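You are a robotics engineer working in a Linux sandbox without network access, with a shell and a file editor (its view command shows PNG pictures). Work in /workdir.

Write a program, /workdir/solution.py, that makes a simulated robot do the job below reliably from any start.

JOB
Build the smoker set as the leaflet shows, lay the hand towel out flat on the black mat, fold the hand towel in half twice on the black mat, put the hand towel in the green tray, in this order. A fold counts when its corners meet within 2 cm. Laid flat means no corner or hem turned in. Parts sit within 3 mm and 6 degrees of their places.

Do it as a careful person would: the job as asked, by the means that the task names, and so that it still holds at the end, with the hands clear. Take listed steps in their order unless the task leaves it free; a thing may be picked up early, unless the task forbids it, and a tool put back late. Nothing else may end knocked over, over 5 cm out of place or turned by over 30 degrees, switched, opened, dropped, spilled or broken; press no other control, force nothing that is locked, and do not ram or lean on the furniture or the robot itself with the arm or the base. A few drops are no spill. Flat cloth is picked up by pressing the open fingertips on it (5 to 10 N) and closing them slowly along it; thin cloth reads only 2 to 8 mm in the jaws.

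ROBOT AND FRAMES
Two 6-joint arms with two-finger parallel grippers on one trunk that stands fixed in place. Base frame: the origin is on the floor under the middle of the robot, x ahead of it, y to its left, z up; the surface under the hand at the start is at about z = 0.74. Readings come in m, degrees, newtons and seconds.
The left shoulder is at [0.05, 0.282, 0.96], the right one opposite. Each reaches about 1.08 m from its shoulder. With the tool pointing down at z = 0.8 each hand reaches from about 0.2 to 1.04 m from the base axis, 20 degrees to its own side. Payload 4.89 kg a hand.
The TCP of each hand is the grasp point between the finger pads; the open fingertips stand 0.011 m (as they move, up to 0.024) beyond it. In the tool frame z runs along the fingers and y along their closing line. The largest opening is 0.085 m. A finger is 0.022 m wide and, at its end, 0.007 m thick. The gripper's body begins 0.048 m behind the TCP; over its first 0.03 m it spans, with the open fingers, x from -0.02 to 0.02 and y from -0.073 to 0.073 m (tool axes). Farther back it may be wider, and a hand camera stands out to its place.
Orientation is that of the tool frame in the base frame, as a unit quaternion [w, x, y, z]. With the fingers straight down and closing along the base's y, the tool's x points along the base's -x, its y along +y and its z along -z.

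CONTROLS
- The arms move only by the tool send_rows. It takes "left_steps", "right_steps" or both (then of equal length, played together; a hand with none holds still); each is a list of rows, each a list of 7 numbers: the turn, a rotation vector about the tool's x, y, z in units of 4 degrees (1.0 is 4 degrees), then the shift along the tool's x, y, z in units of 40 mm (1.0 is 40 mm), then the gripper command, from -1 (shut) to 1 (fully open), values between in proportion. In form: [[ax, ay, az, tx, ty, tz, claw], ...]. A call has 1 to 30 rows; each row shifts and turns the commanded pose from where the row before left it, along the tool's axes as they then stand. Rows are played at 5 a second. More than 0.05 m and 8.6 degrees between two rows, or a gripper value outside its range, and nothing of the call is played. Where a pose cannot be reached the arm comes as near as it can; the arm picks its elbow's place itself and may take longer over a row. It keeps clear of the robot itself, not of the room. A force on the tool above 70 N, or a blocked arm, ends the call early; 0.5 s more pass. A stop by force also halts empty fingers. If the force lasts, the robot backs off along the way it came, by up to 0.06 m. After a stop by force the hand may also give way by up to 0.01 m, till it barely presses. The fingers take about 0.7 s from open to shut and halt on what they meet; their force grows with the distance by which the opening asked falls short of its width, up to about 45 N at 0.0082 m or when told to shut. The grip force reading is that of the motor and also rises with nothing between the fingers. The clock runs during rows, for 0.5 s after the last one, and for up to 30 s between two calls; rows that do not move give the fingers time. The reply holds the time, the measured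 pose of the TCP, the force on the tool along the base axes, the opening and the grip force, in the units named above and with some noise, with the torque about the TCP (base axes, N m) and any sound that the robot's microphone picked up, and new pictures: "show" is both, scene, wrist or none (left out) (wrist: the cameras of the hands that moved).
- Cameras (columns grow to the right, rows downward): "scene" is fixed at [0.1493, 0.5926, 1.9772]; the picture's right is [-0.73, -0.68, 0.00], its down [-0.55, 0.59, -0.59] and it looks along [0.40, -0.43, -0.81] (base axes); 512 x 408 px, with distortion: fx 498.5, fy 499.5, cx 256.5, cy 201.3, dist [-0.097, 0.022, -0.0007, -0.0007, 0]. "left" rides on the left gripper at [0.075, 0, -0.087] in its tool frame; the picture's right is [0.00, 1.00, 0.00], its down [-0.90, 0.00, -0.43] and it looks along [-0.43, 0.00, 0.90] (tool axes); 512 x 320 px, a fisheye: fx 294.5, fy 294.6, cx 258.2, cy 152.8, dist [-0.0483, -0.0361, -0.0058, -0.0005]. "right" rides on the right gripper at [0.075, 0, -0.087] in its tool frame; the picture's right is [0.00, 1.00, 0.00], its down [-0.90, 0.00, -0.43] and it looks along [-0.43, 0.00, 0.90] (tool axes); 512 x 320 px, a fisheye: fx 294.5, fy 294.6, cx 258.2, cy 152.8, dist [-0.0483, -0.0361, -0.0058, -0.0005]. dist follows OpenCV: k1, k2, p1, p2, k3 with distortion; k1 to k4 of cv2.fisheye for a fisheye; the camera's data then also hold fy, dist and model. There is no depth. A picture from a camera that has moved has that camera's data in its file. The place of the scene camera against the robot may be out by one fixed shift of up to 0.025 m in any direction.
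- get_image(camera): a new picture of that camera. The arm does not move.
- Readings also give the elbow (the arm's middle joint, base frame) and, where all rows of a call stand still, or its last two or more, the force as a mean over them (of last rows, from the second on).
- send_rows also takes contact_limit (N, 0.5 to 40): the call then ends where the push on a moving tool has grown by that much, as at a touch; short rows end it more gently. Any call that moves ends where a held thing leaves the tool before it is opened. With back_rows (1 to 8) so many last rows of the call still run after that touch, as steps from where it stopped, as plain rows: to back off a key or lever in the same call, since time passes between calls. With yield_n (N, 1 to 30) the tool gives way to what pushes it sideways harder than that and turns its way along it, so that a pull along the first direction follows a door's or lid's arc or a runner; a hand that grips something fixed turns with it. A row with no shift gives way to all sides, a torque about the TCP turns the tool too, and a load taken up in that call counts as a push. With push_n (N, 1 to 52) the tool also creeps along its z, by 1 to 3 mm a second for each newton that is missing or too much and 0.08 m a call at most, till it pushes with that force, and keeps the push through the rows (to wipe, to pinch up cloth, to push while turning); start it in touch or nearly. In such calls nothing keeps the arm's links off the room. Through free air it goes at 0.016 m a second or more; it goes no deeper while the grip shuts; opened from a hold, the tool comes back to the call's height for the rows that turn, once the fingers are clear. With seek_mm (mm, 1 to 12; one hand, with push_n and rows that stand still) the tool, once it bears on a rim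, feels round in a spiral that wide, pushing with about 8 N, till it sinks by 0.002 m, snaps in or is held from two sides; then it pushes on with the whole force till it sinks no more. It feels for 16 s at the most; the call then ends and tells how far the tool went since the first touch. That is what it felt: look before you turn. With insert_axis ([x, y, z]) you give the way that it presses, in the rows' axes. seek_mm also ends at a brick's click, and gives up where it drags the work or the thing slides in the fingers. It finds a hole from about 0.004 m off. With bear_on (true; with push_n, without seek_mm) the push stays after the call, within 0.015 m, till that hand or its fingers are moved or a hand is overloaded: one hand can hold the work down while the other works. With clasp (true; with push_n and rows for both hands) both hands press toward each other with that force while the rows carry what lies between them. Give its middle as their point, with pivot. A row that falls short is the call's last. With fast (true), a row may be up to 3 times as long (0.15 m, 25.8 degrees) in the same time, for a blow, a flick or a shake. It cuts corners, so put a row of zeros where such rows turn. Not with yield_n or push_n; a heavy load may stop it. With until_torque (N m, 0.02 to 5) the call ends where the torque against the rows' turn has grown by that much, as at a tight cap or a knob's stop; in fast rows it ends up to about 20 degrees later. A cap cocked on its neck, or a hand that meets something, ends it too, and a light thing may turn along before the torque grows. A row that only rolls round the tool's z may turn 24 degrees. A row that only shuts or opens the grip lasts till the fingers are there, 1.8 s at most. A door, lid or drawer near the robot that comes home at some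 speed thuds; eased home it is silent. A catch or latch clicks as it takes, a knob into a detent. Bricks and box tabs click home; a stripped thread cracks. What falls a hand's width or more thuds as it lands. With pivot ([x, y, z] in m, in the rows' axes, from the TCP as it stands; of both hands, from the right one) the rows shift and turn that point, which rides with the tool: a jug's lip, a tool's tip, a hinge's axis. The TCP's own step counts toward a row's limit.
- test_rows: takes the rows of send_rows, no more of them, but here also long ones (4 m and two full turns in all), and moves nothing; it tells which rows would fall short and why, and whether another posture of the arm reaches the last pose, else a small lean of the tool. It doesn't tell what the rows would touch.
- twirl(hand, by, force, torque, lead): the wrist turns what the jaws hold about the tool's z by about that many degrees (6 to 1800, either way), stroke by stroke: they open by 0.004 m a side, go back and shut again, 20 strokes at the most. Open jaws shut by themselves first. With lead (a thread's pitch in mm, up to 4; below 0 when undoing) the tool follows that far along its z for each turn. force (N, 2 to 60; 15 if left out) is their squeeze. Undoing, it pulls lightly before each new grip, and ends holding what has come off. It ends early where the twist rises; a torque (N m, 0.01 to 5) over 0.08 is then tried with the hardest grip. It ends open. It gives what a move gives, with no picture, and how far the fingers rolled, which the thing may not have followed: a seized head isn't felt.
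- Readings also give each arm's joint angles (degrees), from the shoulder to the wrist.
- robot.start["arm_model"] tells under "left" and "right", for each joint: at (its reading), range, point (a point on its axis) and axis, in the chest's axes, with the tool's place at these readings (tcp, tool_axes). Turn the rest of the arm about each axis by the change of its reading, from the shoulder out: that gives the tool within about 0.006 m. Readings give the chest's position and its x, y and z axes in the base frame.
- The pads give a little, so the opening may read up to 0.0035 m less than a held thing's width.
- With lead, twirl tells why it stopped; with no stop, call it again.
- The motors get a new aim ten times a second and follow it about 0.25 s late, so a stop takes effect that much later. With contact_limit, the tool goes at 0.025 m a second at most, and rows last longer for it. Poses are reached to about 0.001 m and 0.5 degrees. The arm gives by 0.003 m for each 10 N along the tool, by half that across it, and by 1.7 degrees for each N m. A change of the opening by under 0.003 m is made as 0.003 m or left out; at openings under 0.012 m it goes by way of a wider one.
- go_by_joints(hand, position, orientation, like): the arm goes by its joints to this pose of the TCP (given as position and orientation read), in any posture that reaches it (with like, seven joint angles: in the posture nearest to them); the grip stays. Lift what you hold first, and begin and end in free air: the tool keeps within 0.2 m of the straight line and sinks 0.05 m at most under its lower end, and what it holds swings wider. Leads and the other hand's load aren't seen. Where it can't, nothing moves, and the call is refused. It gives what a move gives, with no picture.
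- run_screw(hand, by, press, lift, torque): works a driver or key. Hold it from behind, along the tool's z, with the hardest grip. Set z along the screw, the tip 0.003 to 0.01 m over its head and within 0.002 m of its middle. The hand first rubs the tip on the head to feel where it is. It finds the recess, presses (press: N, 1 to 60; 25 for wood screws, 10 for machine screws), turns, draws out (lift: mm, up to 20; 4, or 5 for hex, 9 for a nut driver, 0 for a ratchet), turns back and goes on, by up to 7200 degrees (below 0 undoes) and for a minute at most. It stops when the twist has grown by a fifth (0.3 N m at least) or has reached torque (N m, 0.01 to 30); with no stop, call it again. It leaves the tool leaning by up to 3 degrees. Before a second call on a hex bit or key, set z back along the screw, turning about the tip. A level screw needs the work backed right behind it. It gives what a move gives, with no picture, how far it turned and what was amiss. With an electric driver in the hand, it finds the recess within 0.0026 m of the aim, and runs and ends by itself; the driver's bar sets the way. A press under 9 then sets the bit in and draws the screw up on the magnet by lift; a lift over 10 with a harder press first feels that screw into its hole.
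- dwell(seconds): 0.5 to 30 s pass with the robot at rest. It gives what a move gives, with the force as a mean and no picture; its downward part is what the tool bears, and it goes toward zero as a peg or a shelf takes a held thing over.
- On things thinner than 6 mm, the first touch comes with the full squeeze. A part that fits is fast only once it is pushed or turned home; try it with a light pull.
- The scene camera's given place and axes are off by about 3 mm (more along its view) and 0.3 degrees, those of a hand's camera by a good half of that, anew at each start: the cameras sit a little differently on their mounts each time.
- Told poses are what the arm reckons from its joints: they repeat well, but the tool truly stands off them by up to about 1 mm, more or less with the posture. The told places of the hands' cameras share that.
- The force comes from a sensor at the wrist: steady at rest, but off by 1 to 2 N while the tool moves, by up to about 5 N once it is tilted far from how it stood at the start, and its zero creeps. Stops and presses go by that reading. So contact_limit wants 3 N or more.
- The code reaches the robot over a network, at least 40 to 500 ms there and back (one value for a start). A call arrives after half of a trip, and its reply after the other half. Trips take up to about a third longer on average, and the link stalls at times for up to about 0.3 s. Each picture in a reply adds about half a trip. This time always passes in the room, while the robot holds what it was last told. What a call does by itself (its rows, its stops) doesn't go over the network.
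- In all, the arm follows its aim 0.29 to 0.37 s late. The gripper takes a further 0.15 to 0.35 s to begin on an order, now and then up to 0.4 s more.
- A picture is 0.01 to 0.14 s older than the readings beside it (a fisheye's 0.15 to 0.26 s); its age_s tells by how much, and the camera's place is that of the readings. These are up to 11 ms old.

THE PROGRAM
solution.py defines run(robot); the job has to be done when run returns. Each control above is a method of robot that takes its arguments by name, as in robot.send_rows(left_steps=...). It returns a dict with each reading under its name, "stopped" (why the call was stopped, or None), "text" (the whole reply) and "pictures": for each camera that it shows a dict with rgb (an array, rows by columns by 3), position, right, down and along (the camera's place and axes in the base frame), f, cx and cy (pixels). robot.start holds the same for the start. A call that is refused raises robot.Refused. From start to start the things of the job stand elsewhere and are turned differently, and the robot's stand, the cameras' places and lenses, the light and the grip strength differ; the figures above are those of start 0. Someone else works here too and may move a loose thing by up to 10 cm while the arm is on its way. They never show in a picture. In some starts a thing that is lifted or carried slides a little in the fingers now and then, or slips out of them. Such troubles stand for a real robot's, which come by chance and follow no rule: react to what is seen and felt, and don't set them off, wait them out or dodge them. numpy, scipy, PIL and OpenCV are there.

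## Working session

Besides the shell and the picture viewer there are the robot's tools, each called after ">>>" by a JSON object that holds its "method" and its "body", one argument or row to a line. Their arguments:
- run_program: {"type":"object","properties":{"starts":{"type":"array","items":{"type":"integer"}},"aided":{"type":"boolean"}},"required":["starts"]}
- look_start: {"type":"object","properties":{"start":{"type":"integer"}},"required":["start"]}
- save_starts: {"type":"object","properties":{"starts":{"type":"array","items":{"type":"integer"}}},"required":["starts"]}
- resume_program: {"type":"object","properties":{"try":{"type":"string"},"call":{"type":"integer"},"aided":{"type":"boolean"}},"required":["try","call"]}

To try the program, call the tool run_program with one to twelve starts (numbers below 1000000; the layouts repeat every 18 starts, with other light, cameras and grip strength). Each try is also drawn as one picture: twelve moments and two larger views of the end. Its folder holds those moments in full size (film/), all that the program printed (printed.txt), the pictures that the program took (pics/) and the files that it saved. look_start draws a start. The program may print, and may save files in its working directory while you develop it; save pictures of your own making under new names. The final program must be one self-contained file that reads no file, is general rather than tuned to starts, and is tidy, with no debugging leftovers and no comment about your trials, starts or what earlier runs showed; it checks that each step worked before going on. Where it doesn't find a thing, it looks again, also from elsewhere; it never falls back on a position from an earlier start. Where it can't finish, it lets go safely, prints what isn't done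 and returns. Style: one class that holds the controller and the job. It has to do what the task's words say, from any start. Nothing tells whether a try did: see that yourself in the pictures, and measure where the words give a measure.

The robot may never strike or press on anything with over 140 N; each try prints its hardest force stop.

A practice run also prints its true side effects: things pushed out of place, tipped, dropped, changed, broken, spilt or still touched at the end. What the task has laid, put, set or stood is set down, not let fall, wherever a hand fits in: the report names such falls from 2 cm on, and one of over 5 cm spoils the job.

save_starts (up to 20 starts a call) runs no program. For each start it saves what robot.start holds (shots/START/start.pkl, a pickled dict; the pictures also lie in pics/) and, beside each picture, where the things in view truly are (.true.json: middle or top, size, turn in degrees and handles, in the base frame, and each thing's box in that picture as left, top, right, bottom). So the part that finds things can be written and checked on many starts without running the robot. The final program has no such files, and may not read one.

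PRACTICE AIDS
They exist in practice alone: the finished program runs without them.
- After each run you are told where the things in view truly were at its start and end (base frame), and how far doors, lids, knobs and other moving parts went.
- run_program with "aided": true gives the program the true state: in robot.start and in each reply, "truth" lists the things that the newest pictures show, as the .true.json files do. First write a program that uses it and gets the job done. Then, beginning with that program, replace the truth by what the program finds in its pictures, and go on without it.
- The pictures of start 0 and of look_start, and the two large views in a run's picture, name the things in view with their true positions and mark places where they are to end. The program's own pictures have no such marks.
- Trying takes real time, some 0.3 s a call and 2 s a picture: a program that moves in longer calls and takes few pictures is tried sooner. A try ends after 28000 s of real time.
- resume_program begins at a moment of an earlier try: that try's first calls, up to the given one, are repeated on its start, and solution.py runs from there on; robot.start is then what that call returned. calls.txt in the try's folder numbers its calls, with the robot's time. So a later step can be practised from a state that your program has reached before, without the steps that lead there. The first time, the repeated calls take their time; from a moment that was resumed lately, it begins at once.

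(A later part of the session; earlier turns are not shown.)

```bash
cd /workdir; ls runs | tail -15; wc -l src/* main.py; for d in runs/014_*; do echo "== $d"; grep -E "TIPP|MID|FALLEN|RIGHTING|RECOVERED|LOST|Traceback|Error" $d/log.txt | cut -c1-230; done
```

```text
013_start69
013_start70
013_start71
014_start72
014_start73
014_start75
014_start76
014_start77
014_start79
014_start80
014_start81
014_start84
014_start86
014_start87
014_start88
   263 src/00_head.py
   155 src/10_motion.py
   317 src/20_vision.py
   438 src/30_parts.py
   118 src/35_fallen.py
   565 src/40_towel.py
     3 src/90_tail.py
  1859 main.py
  3718 total
== runs/014_start72
TIPPING basket 180 True
RIGHTING basket 33.6 120.0 60.0 -75.0 -35.0 [0.73, 0.01, 0.74, 0.0] [-0.26, 0.96, -0.09]
FALLEN? basket [[0.35, 0.71, -0.49, 69.0, 100.0], [0.34, 0.57, -0.17, 90.0, 180.0], [0.25, 0.58, -0.11, 90.0, 0.0], [0.24, 0.74, 0.0, 69.0, 100.0]]
FALLENTRUE [23, 24, 25] ([0.736, 0.004], 0.732, 177.0, 68)
FALLEN basket 0.33 [697.32, -474.66] 180.0 -9.0
MID ([0.736, 0.004], 0.732, 177.0, 68)
LOST basket there is no room to take the fallen basket ([0.736, 0.004], 0.732, 177.0, 68)
== runs/014_start73
TIPPING basket 69 True
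RIGHTING basket 33.6 90.0 40.0 -105.0 -30.0 [0.6, -0.32, 0.74, 0.0] [0.24, 0.91, 0.34]
TIPPED basket ([0.603, -0.317], 0.734, -94.0, 68)
FALLEN? basket [[0.34, 0.47, -0.55, 69.0, 100.0], [0.19, 0.43, -0.12, 90.0, 0.0], [0.19, 0.77, -0.12, 69.0, 0.0], [0.18, 0.6, -0.32, 69.0, 80.0]]
FALLENTRUE [30, 31, 32] ([0.603, -0.317], 0.734, -94.0, 68)
FALLEN basket 0.31 [463.56, -539.07] 180.0 -9.0
LOST basket there is no room to take the fallen basket ([0.603, -0.317], 0.734, -94.0, 68)
== runs/014_start75
TIPPING basket 69 True
RIGHTING basket 33.6 60.0 50.0 -105.0 -20.0 [0.61, -0.17, 0.74, 0.0] [0.24, 0.91, 0.34]
TIPPED basket ([0.6, -0.165], 0.729, 14.0, 68)
FALLEN? basket [[0.27, 0.51, -0.5, 180.0, 0.0], [0.2, 0.6, -0.16, 90.0, 160.0], [0.2, 0.77, -0.07, 69.0, 0.0], [0.17, 0.52, -0.35, 69.0, 260.0]]
FALLENTRUE [32, 33, 34] ([0.6, -0.165], 0.729, 14.0, 68)
FALLEN basket 0.19 [513.71, -502.34] 180.0 -9.0
FALLENTRUE [35, 36, 37] ([0.6, -0.165], 0.729, 14.0, 68)
FALLEN basket 0.28 [600.57, -163.83] 69.0 84.0
RIGHTING basket 33.6 -96.0 -40.0 -105.0 30.0 [0.58, 0.05, 0.74, 0.0] [-0.0, -0.02, 1.0]
RECOVERED basket ([0.585, 0.053], 0.742, 29.0, 0) 194.7
TIPPING tin 89 True
RIGHTING tin 41.8 60.0 50.0 -105.0 -40.0 [0.47, -0.45, 0.74, 0.0] [0.26, 0.97, 0.0]
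TIPPED tin ([0.471, -0.449], 0.731, -16.0, 89)
FALLEN? tin [[0.33, 0.47, -0.45, 89.0, 80.0], [0.26, 0.52, -0.36, 180.0, 0.0], [0.25, 0.47, -0.44, 89.0, 260.0], [0.25, 0.58, 0.06, 180.0, 0.0]]
FALLENTRUE [55, 56, 57] ([0.471, -0.449], 0.731, -16.0, 89)
FALLEN tin 0.41 [471.08, -447.41] 89.0 255.0
RIGHTING tin 41.8 75.0 -30.0 -45.0 60.0 [0.5, 0.19, 0.74, 0.0] [0.01, -0.01, 1.0]
RECOVERED tin ([0.502, 0.192], 0.742, -78.0, 180) 332.2
TIPPING dish 81 False
RIGHTING dish 46.86 -0.0 50.0 -105.0 -30.0 [0.49, -0.03, 0.74, 0.0] [0.25, 0.95, 0.17]
TIPPED dish ([0.486, -0.026], 0.732, -47.0, 80)
RECOVERED dish ([0.486, -0.026], 0.732, -47.0, 80) 425.9
FALLEN? tin [[0.48, 0.5, 0.19, 180.0, 0.0], [0.26, 0.49, -0.02, 180.0, 0.0], [0.24, 0.43, -0.1, 89.0, 180.0], [0.19, 0.49, -0.02, 180.0, 0.0]]
FALLENTRUE [128, 129, 130] ([0.502, 0.192], 0.742, -78.0, 180)
FALLEN tin 0.56 [502.68, 193.52] 180.0 -9.0
RIGHTING tin 41.8 -99.0 -30.0 -105.0 60.0 [0.58, 0.05, 0.74, 0.0] [0.26, 0.97, -0.0]
FALLEN? tin [[0.43, 0.59, 0.05, 89.0, 80.0], [0.25, 0.49, -0.02, 180.0, 0.0], [0.24, 0.43, -0.07, 89.0, 180.0], [0.19, 0.77, -0.52, 89.0, 0.0]]
FALLENTRUE [145, 146, 147] ([0.587, 0.053], 0.736, -13.0, 89)
FALLEN tin 0.5 [586.82, 53.96] 89.0 255.0
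RIGHTING tin 41.8 75.0 -30.0 -105.0 60.0 [0.58, 0.05, 0.74, 0.0] [-0.0, -0.02, 1.0]
FALLEN? dish [[0.44, 0.49, -0.02, 81.0, 80.0], [0.27, 0.49, -0.02, 81.0, 80.0], [0.22, 0.72, -0.31, 180.0, 0.0], [0.16, 0.72, -0.16, 180.0, 0.0]]
FALLENTRUE [169, 170, 171] ([0.486, -0.026], 0.732, -47.0, 80)
FALLEN dish 0.52 [486.03, -24.15] 81.0 75.0
RIGHTING dish 46.86 -105.0 -20.0 -75.0 60.0 [0.58, 0.05, 0.74, 0.0] [-0.0, 0.02, 1.0]
== runs/014_start76
TIPPING basket 69 True
RIGHTING basket 33.6 90.0 40.0 -75.0 -30.0 [0.56, -0.38, 0.74, 0.0] [-0.24, 0.91, 0.34]
TIPPED basket ([0.565, -0.377], 0.732, 20.0, 69)
FALLEN? basket [[0.29, 0.56, -0.37, 69.0, 100.0], [0.23, 0.8, -0.35, 180.0, 0.0], [0.18, 0.67, -0.39, 69.0, 80.0], [0.18, 0.85, -0.02, 69.0, 260.0]]
FALLENTRUE [34, 35, 36] ([0.565, -0.377], 0.732, 20.0, 69)
FALLEN basket 0.31 [563.72, -375.88] 69.0 105.0
RIGHTING basket 33.6 -75.0 -20.0 -105.0 50.0 [0.68, 0.1, 0.74, 0.0] [-0.0, -0.02, 1.0]
RECOVERED basket ([0.685, 0.11], 0.742, -1.0, 0) 241.7
TIPPING glass 85 True
RIGHTING glass 59.54 -150.0 -30.0 75.0 55.0 [0.66, -0.22, 0.74, 0.0] [0.26, 0.96, 0.09]
TIPPED glass ([0.667, -0.217], 0.721, 172.0, 85)
FALLEN? glass [[0.23, 0.77, -0.07, 85.0, 0.0], [0.17, 0.67, 0.12, 180.0, 0.0], [0.15, 0.77, -0.31, 85.0, 180.0], [0.14, 0.67, 0.12, 180.0, 0.0]]
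FALLENTRUE [54, 55, 56] ([0.667, -0.217], 0.721, 172.0, 85)
FALLEN glass 0.13 [774.82, -69.55] 85.0 -3.0
FALLENTRUE [57, 58, 59] ([0.667, -0.217], 0.721, 172.0, 85)
FALLEN glass 0.09 [673.19, 121.74] 180.0 -9.0
FALLENTRUE [60, 61, 62] ([0.667, -0.217], 0.721, 172.0, 85)
FALLEN glass 0.07 [785.35, -305.59] 85.0 0.0
FALLEN? glass [[0.16, 0.77, -0.06, 85.0, 180.0], [0.13, 0.77, -0.31, 85.0, 180.0], [0.13, 0.78, -0.31, 85.0, 180.0], [0.13, 0.9, -0.29, 180.0, 0.0]]
FALLENTRUE [75, 76, 77] ([0.667, -0.217], 0.721, 172.0, 85)
FALLEN glass 0.11 [772.28, -68.95] 85.0 -3.0
FALLENTRUE [78, 79, 80] ([0.667, -0.217], 0.721, 172.0, 85)
FALLEN glass 0.08 [784.88, -305.69] 85.0 0.0
FALLENTRUE [81, 82, 83] ([0.667, -0.217], 0.721, 172.0, 85)
FALLEN glass 0.07 [786.04, -305.51] 85.0 3.0
FALLEN? glass [[0.22, 0.78, -0.07, 85.0, 0.0], [0.18, 0.68, 0.12, 180.0, 0.0], [0.16, 0.77, -0.06, 85.0, 0.0], [0.13, 0.77, -0.31, 85.0, 180.0]]
FALLENTRUE [96, 97, 98] ([0.667, -0.217], 0.721, 172.0, 85)
FALLEN glass 0.12 [781.34, -80.74] 85.0 -6.0
FALLENTRUE [99, 100, 101] ([0.667, -0.217], 0.721, 172.0, 85)
FALLEN glass 0.08 [672.68, 122.72] 180.0 -9.0
FALLENTRUE [102, 103, 104] ([0.667, -0.217], 0.721, 172.0, 85)
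FALLEN glass 0.12 [792.35, -68.19] 180.0 -9.0
FALLEN? glass [[0.22, 0.78, -0.07, 85.0, 0.0], [0.19, 0.77, -0.06, 85.0, 0.0], [0.17, 0.68, 0.12, 180.0, 0.0], [0.13, 0.67, 0.12, 180.0, 0.0]]
FALLENTRUE [117, 118, 119] ([0.667, -0.217], 0.721, 172.0, 85)
FALLEN glass 0.11 [777.84, -78.47] 85.0 3.0
FALLENTRUE [120, 121, 122] ([0.667, -0.217], 0.721, 172.0, 85)
FALLEN glass 0.12 [777.34, -69.5] 85.0 0.0
FALLENTRUE [123, 124, 125] ([0.667, -0.217], 0.721, 172.0, 85)
FALLEN glass 0.07 [669.58, 119.58] 180.0 -9.0
FALLEN? glass [[0.17, 0.97, -0.47, 85.0, 0.0], [0.14, 0.76, -0.07, 85.0, 280.0], [0.13, 0.67, -0.4, 85.0, 160.0], [0.13, 0.67, 0.12, 180.0, 0.0]]
FALLENTRUE [138, 139, 140] ([0.667, -0.217], 0.721, 172.0, 85)
FALLEN glass 0.09 [985.32, -487.76] 85.0 270.0
FALLENTRUE [141, 142, 143] ([0.667, -0.217], 0.721, 172.0, 85)
FALLEN glass 0.13 [778.29, -69.72] 85.0 -3.0
FALLENTRUE [144, 145, 146] ([0.667, -0.217], 0.721, 172.0, 85)
FALLEN glass 0.1 [689.2, -395.88] 180.0 -9.0
FALLEN? glass [[0.15, 0.78, -0.31, 85.0, 180.0], [0.15, 0.76, -0.07, 85.0, 280.0], [0.14, 0.77, -0.31, 85.0, 180.0], [0.13, 0.67, 0.12, 180.0, 0.0]]
FALLENTRUE [159, 160, 161] ([0.667, -0.217], 0.721, 172.0, 85)
FALLEN glass 0.08 [784.71, -305.81] 85.0 0.0
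FALLENTRUE [162, 163, 164] ([0.667, -0.217], 0.721, 172.0, 85)
FALLEN glass 0.11 [778.45, -63.47] 85.0 -3.0
FALLENTRUE [165, 166, 167] ([0.667, -0.217], 0.721, 172.0, 85)
FALLEN glass 0.08 [787.32, -306.74] 85.0 6.0
FALLEN? glass [[0.19, 0.77, -0.05, 85.0, 0.0], [0.16, 0.78, -0.31, 85.0, 180.0], [0.13, 0.9, -0.29, 180.0, 0.0], [0.13, 0.67, 0.12, 180.0, 0.0]]
FALLENTRUE [180, 181, 182] ([0.667, -0.217], 0.721, 172.0, 85)
FALLEN glass 0.11 [779.72, -66.74] 85.0 -3.0
FALLENTRUE [183, 184, 185] ([0.667, -0.217], 0.721, 172.0, 85)
FALLEN glass 0.1 [795.96, -318.36] 85.0 99.0
FALLENTRUE [186, 187, 188] ([0.667, -0.217], 0.721, 172.0, 85)
FALLEN glass 0.15 [891.46, -287.91] 180.0 -9.0
FALLEN? glass [[0.19, 0.77, -0.06, 85.0, 0.0], [0.13, 0.79, -0.32, 85.0, 100.0], [0.13, 0.67, 0.12, 180.0, 0.0], [0.13, 0.67, -0.4, 85.0, 160.0]]
FALLENTRUE [201, 202, 203] ([0.667, -0.217], 0.721, 172.0, 85)
FALLEN glass 0.12 [776.64, -68.45] 85.0 -3.0
FALLENTRUE [204, 205, 206] ([0.667, -0.217], 0.721, 172.0, 85)
FALLEN glass 0.08 [789.91, -324.84] 85.0 99.0
FALLENTRUE [207, 208, 209] ([0.667, -0.217], 0.721, 172.0, 85)
FALLEN glass 0.08 [674.3, 122.6] 180.0 -9.0
LOST glass the glass was not found standing on the table ([0.667, -0.217], 0.721, 172.0, 85)
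== runs/014_start77
TIPPING basket 180 True
RIGHTING basket 33.6 60.0 60.0 -105.0 -35.0 [0.64, 0.06, 0.74, 0.0] [0.26, 0.96, -0.09]
FALLEN? basket [[0.2, 0.64, 0.05, 180.0, 0.0], [0.19, 0.48, -0.07, 90.0, 0.0], [0.16, 0.57, -0.34, 69.0, 260.0], [0.16, 0.69, -0.21, 180.0, 0.0]]
FALLENTRUE [23, 24, 25] ([0.635, 0.043], 0.735, 176.0, 46)
FALLEN basket 0.17 [634.07, 47.0] 69.0 60.0
FALLENTRUE [26, 27, 28] ([0.635, 0.043], 0.735, 176.0, 46)
FALLEN basket 0.18 [474.34, -55.15] 90.0 0.0
FALLENTRUE [29, 30, 31] ([0.635, 0.043], 0.735, 176.0, 46)
FALLEN basket 0.13 [564.56, -349.46] 180.0 -9.0
MID ([0.635, 0.043], 0.735, 176.0, 46)
TIPPED basket ([0.635, 0.043], 0.735, 176.0, 46)
RECOVERED basket ([0.635, 0.043], 0.735, 176.0, 46) 200.1
TIPPING glass 85 True
RIGHTING glass 59.54 -150.0 -30.0 -75.0 55.0 [0.64, -0.3, 0.74, 0.0] [0.26, -0.96, 0.09]
TIPPED glass ([0.634, -0.303], 0.729, 15.0, 85)
FALLEN? glass [[0.22, 0.53, -0.5, 180.0, 0.0], [0.2, 0.63, -0.3, 85.0, 280.0], [0.16, 0.8, -0.25, 85.0, 180.0], [0.15, 0.53, -0.5, 180.0, 0.0]]
FALLENTRUE [62, 63, 64] ([0.634, -0.303], 0.729, 15.0, 85)
FALLEN glass 0.15 [530.37, -493.2] 180.0 -9.0
FALLENTRUE [65, 66, 67] ([0.634, -0.303], 0.729, 15.0, 85)
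FALLEN glass 0.3 [633.76, -303.5] 85.0 285.0
RIGHTING glass 59.54 105.0 -30.0 -105.0 55.0 [0.58, 0.2, 0.74, 0.0] [-0.0, 0.0, 1.0]
RECOVERED glass ([0.58, 0.196], 0.742, 174.0, 0) 353.2
TIPPING top 180 True
RIGHTING top 73.0 60.0 60.0 -105.0 -35.0 [0.52, -0.12, 0.74, 0.0] [0.26, 0.96, -0.09]
FALLEN? top [[0.49, 0.52, -0.07, 180.0, 0.0], [0.22, 0.48, -0.04, 90.0, 0.0], [0.21, 0.8, -0.07, 125.0, 180.0], [0.19, 0.57, -0.36, 42.0, 140.0]]
FALLENTRUE [78, 79, 80] ([0.525, -0.076], 0.742, -114.0, 180)
FALLEN top 0.46 [524.15, -76.0] 180.0 -9.0
MID ([0.525, -0.076], 0.742, -114.0, 180)
RIGHTING top 73.0 -9.0 20.0 -105.0 20.0 [0.6, -0.26, 0.74, 0.0] [-0.0, -0.0, -1.0]
TIPPED top ([0.598, -0.263], 0.74, 151.0, 180)
RECOVERED top ([0.598, -0.263], 0.74, 151.0, 180) 522.8
Traceback (most recent call last):
RuntimeError: the top could not be set in its place
== runs/014_start79
TIPPING basket 180 False
RIGHTING basket 33.6 60.0 60.0 -105.0 -35.0 [0.59, 0.0, 0.74, 0.0] [0.26, 0.96, -0.09]
FALLEN? basket [[0.36, 0.58, -0.02, 180.0, 0.0], [0.35, 0.41, -0.36, 90.0, 0.0], [0.25, 0.44, -0.1, 90.0, 180.0], [0.21, 0.52, -0.16, 180.0, 0.0]]
FALLENTRUE [23, 24, 25] ([0.581, -0.02], 0.742, -156.0, 0)
FALLEN basket 0.28 [578.2, -15.52] 180.0 -9.0
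MID ([0.581, -0.02], 0.742, -156.0, 0)
RIGHTING basket 33.6 -9.0 0.0 -105.0 0.0 [0.59, 0.0, 0.74, 0.0] [-0.0, -0.0, -1.0]
TIPPED basket ([0.585, 0.001], 0.742, 108.0, 0)
RECOVERED basket ([0.585, 0.001], 0.742, 108.0, 0) 189.4
TIPPING lid 134 True
RIGHTING lid 45.0 60.0 60.0 -105.0 -35.0 [0.49, 0.12, 0.74, 0.0] [0.26, 0.96, -0.09]
FALLEN? lid [[0.36, 0.48, 0.13, 90.0, 80.0], [0.31, 0.41, -0.36, 90.0, 180.0], [0.24, 0.45, -0.11, 90.0, 0.0], [0.22, 0.58, 0.01, 134.0, 60.0]]
FALLENTRUE [43, 44, 45] ([0.485, 0.124], 0.735, 165.0, 90)
FALLEN lid 0.35 [483.8, 124.01] 90.0 75.0
MID ([0.485, 0.124], 0.735, 165.0, 90)
RIGHTING lid 45.0 75.0 -10.0 75.0 35.0 [0.58, -0.26, 0.74, 0.0] [0.18, 0.68, -0.71]
TIPPED lid ([0.586, -0.255], 0.724, 146.0, 135)
FALLEN? lid [[0.55, 0.58, -0.26, 134.0, 80.0], [0.55, 0.58, -0.25, 134.0, 80.0], [0.33, 0.41, -0.31, 90.0, 180.0], [0.3, 0.43, -0.11, 90.0, 0.0]]
FALLENTRUE [59, 60, 61] ([0.586, -0.255], 0.724, 146.0, 135)
FALLEN lid 0.48 [584.44, -255.2] 134.0 75.0
RIGHTING lid 45.0 -105.0 -40.0 -75.0 60.0 [0.49, 0.12, 0.74, 0.0] [-0.14, 0.54, 0.83]
RECOVERED lid ([0.491, 0.112], 0.742, -138.0, 0) 447.9
TIPPING glass 85 False
RIGHTING glass 59.54 -150.0 -30.0 -75.0 55.0 [0.63, 0.14, 0.74, 0.0] [0.26, -0.96, 0.09]
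TIPPED glass ([0.629, 0.144], 0.723, -162.0, 85)
FALLEN? glass [[0.24, 0.45, -0.11, 85.0, 180.0], [0.21, 0.63, 0.13, 85.0, 100.0], [0.18, 0.44, -0.32, 180.0, 0.0], [0.18, 0.48, 0.1, 85.0, 180.0]]
FALLENTRUE [87, 88, 89] ([0.629, 0.144], 0.723, -162.0, 85)
FALLEN glass 0.11 [446.33, -130.05] 85.0 84.0
FALLENTRUE [90, 91, 92] ([0.629, 0.144], 0.723, -162.0, 85)
FALLEN glass 0.45 [628.31, 144.45] 85.0 285.0
RIGHTING glass 59.54 105.0 -30.0 -105.0 55.0 [0.63, 0.14, 0.74, 0.0] [-0.0, 0.0, 1.0]
RECOVERED glass ([0.628, 0.144], 0.742, 20.0, 0) 618.1
== runs/014_start80
TIPPING basket 90 False
RIGHTING basket 33.6 0.0 60.0 -105.0 -30.0 [0.59, 0.05, 0.74, 0.0] [0.26, 0.97, 0.0]
TIPPED basket ([0.587, 0.048], 0.734, -9.0, 68)
FALLEN? basket [[0.32, 0.44, -0.43, 69.0, 80.0], [0.31, 0.41, -0.37, 90.0, 0.0], [0.25, 0.59, 0.05, 180.0, 0.0], [0.19, 0.76, -0.07, 69.0, 0.0]]
FALLENTRUE [33, 34, 35] ([0.587, 0.048], 0.734, -9.0, 68)
FALLEN basket 0.3 [449.38, -412.27] 180.0 -9.0
RIGHTING basket 33.6 -9.0 0.0 -75.0 60.0 [0.59, 0.05, 0.74, 0.0] [-0.22, 0.84, -0.5]
FALLEN? basket [[0.36, 0.45, -0.42, 69.0, 100.0], [0.3, 0.41, -0.37, 90.0, 0.0], [0.28, 0.59, 0.05, 180.0, 0.0], [0.21, 0.73, -0.37, 180.0, 0.0]]
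FALLENTRUE [48, 49, 50] ([0.587, 0.048], 0.734, -9.0, 68)
FALLEN basket 0.29 [449.4, -411.36] 180.0 -9.0
RIGHTING basket 33.6 -9.0 0.0 -75.0 60.0 [0.59, 0.05, 0.74, 0.0] [-0.22, 0.84, -0.5]
FALLEN? basket [[0.29, 0.59, 0.05, 180.0, 0.0], [0.27, 0.41, -0.38, 90.0, 0.0], [0.2, 0.66, -0.09, 69.0, 280.0], [0.15, 0.75, -0.07, 90.0, 260.0]]
FALLENTRUE [63, 64, 65] ([0.587, 0.048], 0.734, -9.0, 68)
FALLEN basket 0.31 [585.62, 48.48] 69.0 75.0
RIGHTING basket 33.6 75.0 30.0 -105.0 -40.0 [0.59, 0.05, 0.74, 0.0] [0.0, 0.02, 1.0]
RECOVERED basket ([0.587, 0.053], 0.742, -175.0, 0) 348.1
TIPPING tin 89 False
RIGHTING tin 41.8 30.0 50.0 -75.0 -40.0 [0.51, 0.19, 0.74, 0.0] [-0.26, 0.97, 0.0]
TIPPED tin ([0.56, -0.407], 0.74, -37.0, 0)
RECOVERED tin ([0.56, -0.407], 0.74, -37.0, 0) 417.5
TIPPING coaster 180 True
RIGHTING coaster 58.6 -150.0 -30.0 -45.0 60.0 [0.49, 0.17, 0.74, 0.0] [0.71, -0.71, 0.0]
FALLEN? coaster [[0.37, 0.42, -0.35, 90.0, 0.0], [0.34, 0.48, 0.17, 90.0, 320.0], [0.25, 0.74, -0.37, 180.0, 0.0], [0.2, 0.55, -0.4, 180.0, 0.0]]
FALLENTRUE [87, 88, 89] ([0.486, 0.173], 0.731, -135.0, 90)
FALLEN coaster 0.17 [401.56, -350.02] 90.0 0.0
FALLENTRUE [90, 91, 92] ([0.486, 0.173], 0.731, -135.0, 90)
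FALLEN coaster 0.51 [484.51, 172.75] 90.0 135.0
MID ([0.486, 0.173], 0.731, -135.0, 90)
RIGHTING coaster 58.6 -45.0 60.0 -105.0 -35.0 [0.59, -0.29, 0.74, 0.0] [-0.02, -0.08, -1.0]
TIPPED coaster ([0.589, -0.287], 0.74, 133.0, 0)
RECOVERED coaster ([0.589, -0.287], 0.74, 133.0, 0) 579.1
== runs/014_start81
TIPPING basket 69 True
RIGHTING basket 33.6 90.0 40.0 -105.0 -30.0 [0.7, -0.18, 0.74, 0.0] [0.24, 0.91, 0.34]
TIPPED basket ([0.703, -0.176], 0.733, 54.0, 68)
FALLEN? basket [[0.3, 0.75, -0.55, 69.0, 120.0], [0.24, 0.7, -0.18, 69.0, 80.0], [0.21, 0.62, -0.19, 180.0, 0.0], [0.19, 0.81, -0.37, 180.0, 0.0]]
FALLENTRUE [30, 31, 32] ([0.703, -0.176], 0.733, 54.0, 68)
FALLEN basket 0.33 [741.06, -528.84] 180.0 -9.0
LOST basket there is no room to take the fallen basket ([0.703, -0.176], 0.733, 54.0, 68)
== runs/014_start84
TIPPING basket 180 True
RIGHTING basket 33.6 120.0 60.0 -105.0 -35.0 [0.64, 0.0, 0.74, 0.0] [0.26, 0.96, -0.09]
FALLEN? basket [[0.39, 0.77, -0.51, 69.0, 140.0], [0.35, 0.63, -0.03, 180.0, 0.0], [0.3, 0.76, -0.52, 69.0, 120.0], [0.3, 0.47, -0.48, 90.0, 180.0]]
FALLENTRUE [23, 24, 25] ([0.629, -0.024], 0.742, -92.0, 0)
FALLEN basket 0.33 [756.11, -500.48] 180.0 -9.0
MID ([0.629, -0.024], 0.742, -92.0, 0)
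LOST basket there is no room to take the fallen basket ([0.629, -0.024], 0.742, -92.0, 0)
== runs/014_start86
TIPPING basket 90 True
RIGHTING basket 33.6 -60.0 -30.0 -105.0 60.0 [0.9, -0.58, 0.74, 0.0] [-0.26, -0.97, 0.0]
TIPPED basket ([0.902, -0.568], 0.729, 4.0, 68)
FALLEN? basket [[0.22, 0.64, -0.34, 69.0, 280.0], [0.21, 0.97, -0.22, 69.0, 0.0], [0.2, 0.68, -0.26, 69.0, 260.0], [0.19, 0.88, -0.3, 180.0, 0.0]]
FALLENTRUE [30, 31, 32] ([0.902, -0.568], 0.729, 4.0, 68)
FALLEN basket 0.14 [627.87, -335.59] 69.0 288.0
FALLENTRUE [33, 34, 35] ([0.902, -0.568], 0.729, 4.0, 68)
FALLEN basket 0.22 [975.16, -211.61] 90.0 177.0
FALLENTRUE [36, 37, 38] ([0.902, -0.568], 0.729, 4.0, 68)
FALLEN basket 0.31 [681.36, -279.58] 180.0 -9.0
LOST basket there is no room to take the fallen basket ([0.902, -0.568], 0.729, 4.0, 68)
== runs/014_start87
TIPPING basket 180 True
RIGHTING basket 33.6 60.0 60.0 -105.0 -35.0 [0.68, 0.0, 0.74, 0.0] [0.26, 0.96, -0.09]
FALLEN? basket [[0.39, 0.52, -0.14, 90.0, 180.0], [0.35, 0.52, -0.19, 90.0, 180.0], [0.25, 0.68, -0.0, 180.0, 0.0], [0.24, 0.55, 0.19, 90.0, 180.0]]
FALLENTRUE [23, 24, 25] ([0.678, -0.007], 0.731, 12.0, 68)
FALLEN basket 0.24 [523.35, -118.34] 90.0 0.0
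FALLENTRUE [26, 27, 28] ([0.678, -0.007], 0.731, 12.0, 68)
FALLEN basket 0.15 [513.33, -189.21] 90.0 177.0
FALLENTRUE [29, 30, 31] ([0.678, -0.007], 0.731, 12.0, 68)
FALLEN basket 0.3 [677.88, -5.51] 69.0 78.0
MID ([0.678, -0.007], 0.731, 12.0, 68)
RIGHTING basket 33.6 78.0 -40.0 75.0 60.0 [0.68, -0.18, 0.74, 0.0] [0.05, 0.18, -0.98]
TIPPED basket ([0.684, -0.18], 0.74, -61.0, 180)
FALLEN? basket [[0.45, 0.68, -0.18, 180.0, 0.0], [0.24, 0.52, -0.21, 90.0, 180.0], [0.2, 0.54, -0.16, 180.0, 0.0], [0.19, 0.54, 0.19, 90.0, 180.0]]
FALLENTRUE [45, 46, 47] ([0.684, -0.18], 0.74, -61.0, 180)
FALLEN basket 0.43 [683.69, -179.31] 180.0 -9.0
RIGHTING basket 33.6 171.0 -30.0 -105.0 55.0 [0.68, 0.0, 0.74, 0.0] [0.26, 0.96, -0.09]
RECOVERED basket ([0.674, -0.022], 0.742, -62.0, 0) 313.2
TIPPING glass 85 True
RIGHTING glass 59.54 -150.0 -30.0 -105.0 55.0 [0.62, -0.18, 0.74, 0.0] [-0.26, -0.96, 0.09]
TIPPED glass ([0.625, -0.179], 0.721, -19.0, 85)
FALLEN? glass [[0.27, 0.55, -0.16, 85.0, 180.0], [0.26, 0.57, -0.11, 85.0, 0.0], [0.23, 0.62, -0.18, 85.0, 80.0], [0.2, 0.55, -0.47, 85.0, 180.0]]
FALLENTRUE [69, 70, 71] ([0.625, -0.179], 0.721, -19.0, 85)
FALLEN glass 0.13 [546.12, -164.62] 85.0 84.0
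FALLENTRUE [72, 73, 74] ([0.625, -0.179], 0.721, -19.0, 85)
FALLEN glass 0.12 [571.19, -98.44] 85.0 84.0
FALLENTRUE [75, 76, 77] ([0.625, -0.179], 0.721, -19.0, 85)
FALLEN glass 0.41 [624.87, -178.71] 85.0 255.0
RIGHTING glass 59.54 75.0 -30.0 -105.0 55.0 [0.66, 0.14, 0.74, 0.0] [-0.0, 0.0, 1.0]
RECOVERED glass ([0.662, 0.141], 0.742, 123.0, 0) 486.1
TIPPING glass 85 True
RIGHTING glass 59.54 60.0 -30.0 -105.0 55.0 [0.82, -0.48, 0.74, 0.0] [-0.26, -0.96, 0.09]
TIPPED glass ([0.825, -0.481], 0.721, -18.0, 85)
FALLEN? glass [[0.25, 0.55, -0.17, 85.0, 180.0], [0.21, 0.71, -0.5, 180.0, 0.0], [0.2, 0.55, -0.47, 85.0, 180.0], [0.19, 0.82, -0.48, 85.0, 260.0]]
FALLENTRUE [91, 92, 93] ([0.825, -0.481], 0.721, -18.0, 85)
FALLEN glass 0.13 [546.19, -147.97] 85.0 276.0
FALLENTRUE [94, 95, 96] ([0.825, -0.481], 0.721, -18.0, 85)
FALLEN glass 0.14 [708.19, -494.01] 180.0 -9.0
FALLENTRUE [97, 98, 99] ([0.825, -0.481], 0.721, -18.0, 85)
FALLEN glass 0.12 [546.51, -453.66] 85.0 276.0
FALLEN? glass [[0.23, 0.55, -0.15, 85.0, 180.0], [0.2, 0.71, -0.5, 180.0, 0.0], [0.16, 0.67, -0.01, 180.0, 0.0], [0.16, 0.55, -0.47, 85.0, 180.0]]
FALLENTRUE [112, 113, 114] ([0.825, -0.481], 0.721, -18.0, 85)
FALLEN glass 0.14 [546.02, -161.12] 85.0 84.0
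FALLENTRUE [115, 116, 117] ([0.825, -0.481], 0.721, -18.0, 85)
FALLEN glass 0.14 [707.61, -490.55] 180.0 -9.0
FALLENTRUE [118, 119, 120] ([0.825, -0.481], 0.721, -18.0, 85)
FALLEN glass 0.09 [680.4, -8.36] 180.0 -9.0
FALLEN? glass [[0.24, 0.55, -0.15, 85.0, 180.0], [0.24, 0.55, -0.17, 85.0, 180.0], [0.2, 0.71, -0.5, 180.0, 0.0], [0.16, 0.68, -0.01, 180.0, 0.0]]
FALLENTRUE [133, 134, 135] ([0.825, -0.481], 0.721, -18.0, 85)
FALLEN glass 0.13 [546.02, -161.76] 85.0 84.0
FALLENTRUE [136, 137, 138] ([0.825, -0.481], 0.721, -18.0, 85)
FALLEN glass 0.12 [545.42, -183.19] 85.0 276.0
FALLENTRUE [139, 140, 141] ([0.825, -0.481], 0.721, -18.0, 85)
FALLEN glass 0.14 [708.49, -491.7] 180.0 -9.0
FALLEN? glass [[0.24, 0.55, -0.15, 85.0, 180.0], [0.23, 0.55, -0.17, 85.0, 180.0], [0.21, 0.71, -0.5, 180.0, 0.0], [0.16, 0.55, -0.47, 85.0, 180.0]]
FALLENTRUE [154, 155, 156] ([0.825, -0.481], 0.721, -18.0, 85)
FALLEN glass 0.13 [546.02, -161.12] 85.0 84.0
FALLENTRUE [157, 158, 159] ([0.825, -0.481], 0.721, -18.0, 85)
FALLEN glass 0.12 [545.77, -184.54] 85.0 276.0
FALLENTRUE [160, 161, 162] ([0.825, -0.481], 0.721, -18.0, 85)
FALLEN glass 0.14 [707.66, -493.54] 180.0 -9.0
FALLEN? glass [[0.23, 0.55, -0.17, 85.0, 180.0], [0.23, 0.55, -0.15, 85.0, 180.0], [0.21, 0.71, -0.5, 180.0, 0.0], [0.17, 0.85, -0.5, 85.0, 260.0]]
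FALLENTRUE [175, 176, 177] ([0.825, -0.481], 0.721, -18.0, 85)
FALLEN glass 0.12 [546.41, -184.19] 85.0 276.0
FALLENTRUE [178, 179, 180] ([0.825, -0.481], 0.721, -18.0, 85)
FALLEN glass 0.13 [545.74, -161.12] 85.0 84.0
FALLENTRUE [181, 182, 183] ([0.825, -0.481], 0.721, -18.0, 85)
FALLEN glass 0.13 [707.9, -498.45] 180.0 -9.0
FALLEN? glass [[0.24, 0.55, -0.15, 85.0, 180.0], [0.24, 0.55, -0.17, 85.0, 180.0], [0.22, 0.71, -0.5, 180.0, 0.0], [0.16, 0.89, -0.51, 85.0, 260.0]]
FALLENTRUE [196, 197, 198] ([0.825, -0.481], 0.721, -18.0, 85)
FALLEN glass 0.13 [546.37, -143.47] 85.0 84.0
FALLENTRUE [199, 200, 201] ([0.825, -0.481], 0.721, -18.0, 85)
FALLEN glass 0.12 [546.06, -156.9] 85.0 276.0
FALLENTRUE [202, 203, 204] ([0.825, -0.481], 0.721, -18.0, 85)
FALLEN glass 0.14 [707.9, -498.39] 180.0 -9.0
FALLEN? glass [[0.25, 0.55, -0.15, 85.0, 180.0], [0.22, 0.71, -0.5, 180.0, 0.0], [0.2, 0.55, -0.47, 85.0, 180.0], [0.18, 0.82, -0.48, 85.0, 260.0]]
FALLENTRUE [213, 214, 215] ([0.825, -0.481], 0.721, -18.0, 85)
FALLEN glass 0.14 [546.12, -160.35] 85.0 84.0
FALLENTRUE [216, 217, 218] ([0.825, -0.481], 0.721, -18.0, 85)
FALLEN glass 0.14 [707.31, -498.15] 180.0 -9.0
FALLENTRUE [219, 220, 221] ([0.825, -0.481], 0.721, -18.0, 85)
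FALLEN glass 0.12 [546.51, -457.95] 85.0 276.0
FALLEN? glass [[0.24, 0.55, -0.17, 85.0, 180.0], [0.24, 0.55, -0.15, 85.0, 180.0], [0.2, 0.71, -0.5, 180.0, 0.0], [0.17, 0.68, -0.01, 180.0, 0.0]]
FALLENTRUE [234, 235, 236] ([0.825, -0.481], 0.721, -18.0, 85)
FALLEN glass 0.12 [546.36, -183.19] 85.0 276.0
FALLENTRUE [237, 238, 239] ([0.825, -0.481], 0.721, -18.0, 85)
FALLEN glass 0.13 [546.37, -162.11] 85.0 84.0
FALLENTRUE [240, 241, 242] ([0.825, -0.481], 0.721, -18.0, 85)
FALLEN glass 0.14 [707.9, -493.95] 180.0 -9.0
LOST glass the glass was not found standing on the table ([0.825, -0.481], 0.721, -18.0, 85)
== runs/014_start88
TIPPING basket 180 True
RIGHTING basket 33.6 150.0 60.0 75.0 -35.0 [0.58, 0.41, 0.74, 0.0] [-0.26, -0.96, -0.09]
FALLEN? basket [[0.3, 0.59, 0.41, 69.0, 240.0], [0.29, 0.42, 0.24, 90.0, 180.0], [0.22, 0.42, 0.18, 90.0, 180.0], [0.21, 0.74, -0.17, 69.0, 0.0]]
FALLENTRUE [23, 24, 25] ([0.586, 0.414], 0.738, -112.0, 68)
FALLEN basket 0.33 [584.75, 413.09] 69.0 246.0
MID ([0.586, 0.414], 0.738, -112.0, 68)
RIGHTING basket 33.6 -114.0 20.0 -75.0 60.0 [0.68, 0.09, 0.74, 0.0] [0.24, -0.91, -0.33]
TIPPED basket ([0.668, 0.121], 0.74, -82.0, 0)
RECOVERED basket ([0.668, 0.121], 0.74, -82.0, 0) 171.3
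TIPPING glass 85 False
RIGHTING glass 59.54 -120.0 -30.0 -75.0 55.0 [0.58, 0.41, 0.74, 0.0] [0.26, -0.96, 0.09]
TIPPED glass ([0.588, 0.408], 0.731, -10.0, 85)
FALLEN? glass [[0.2, 0.78, -0.17, 85.0, 0.0], [0.19, 0.59, 0.4, 85.0, 120.0], [0.18, 0.45, 0.24, 85.0, 180.0], [0.16, 0.43, 0.19, 180.0, 0.0]]
FALLENTRUE [50, 51, 52] ([0.588, 0.408], 0.731, -10.0, 85)
FALLEN glass 0.14 [779.02, -192.19] 85.0 84.0
FALLENTRUE [53, 54, 55] ([0.588, 0.408], 0.731, -10.0, 85)
FALLEN glass 0.54 [586.95, 406.24] 85.0 285.0
RIGHTING glass 59.54 105.0 -30.0 -105.0 55.0 [0.58, 0.41, 0.74, 0.0] [-0.0, 0.0, 1.0]
RECOVERED glass ([0.584, 0.406], 0.742, 85.0, 0) 319.1
TIPPING dish 81 False
LOST dish there is no room to take the fallen dish ([0.602, -0.045], 0.74, 64.0, 0)
```

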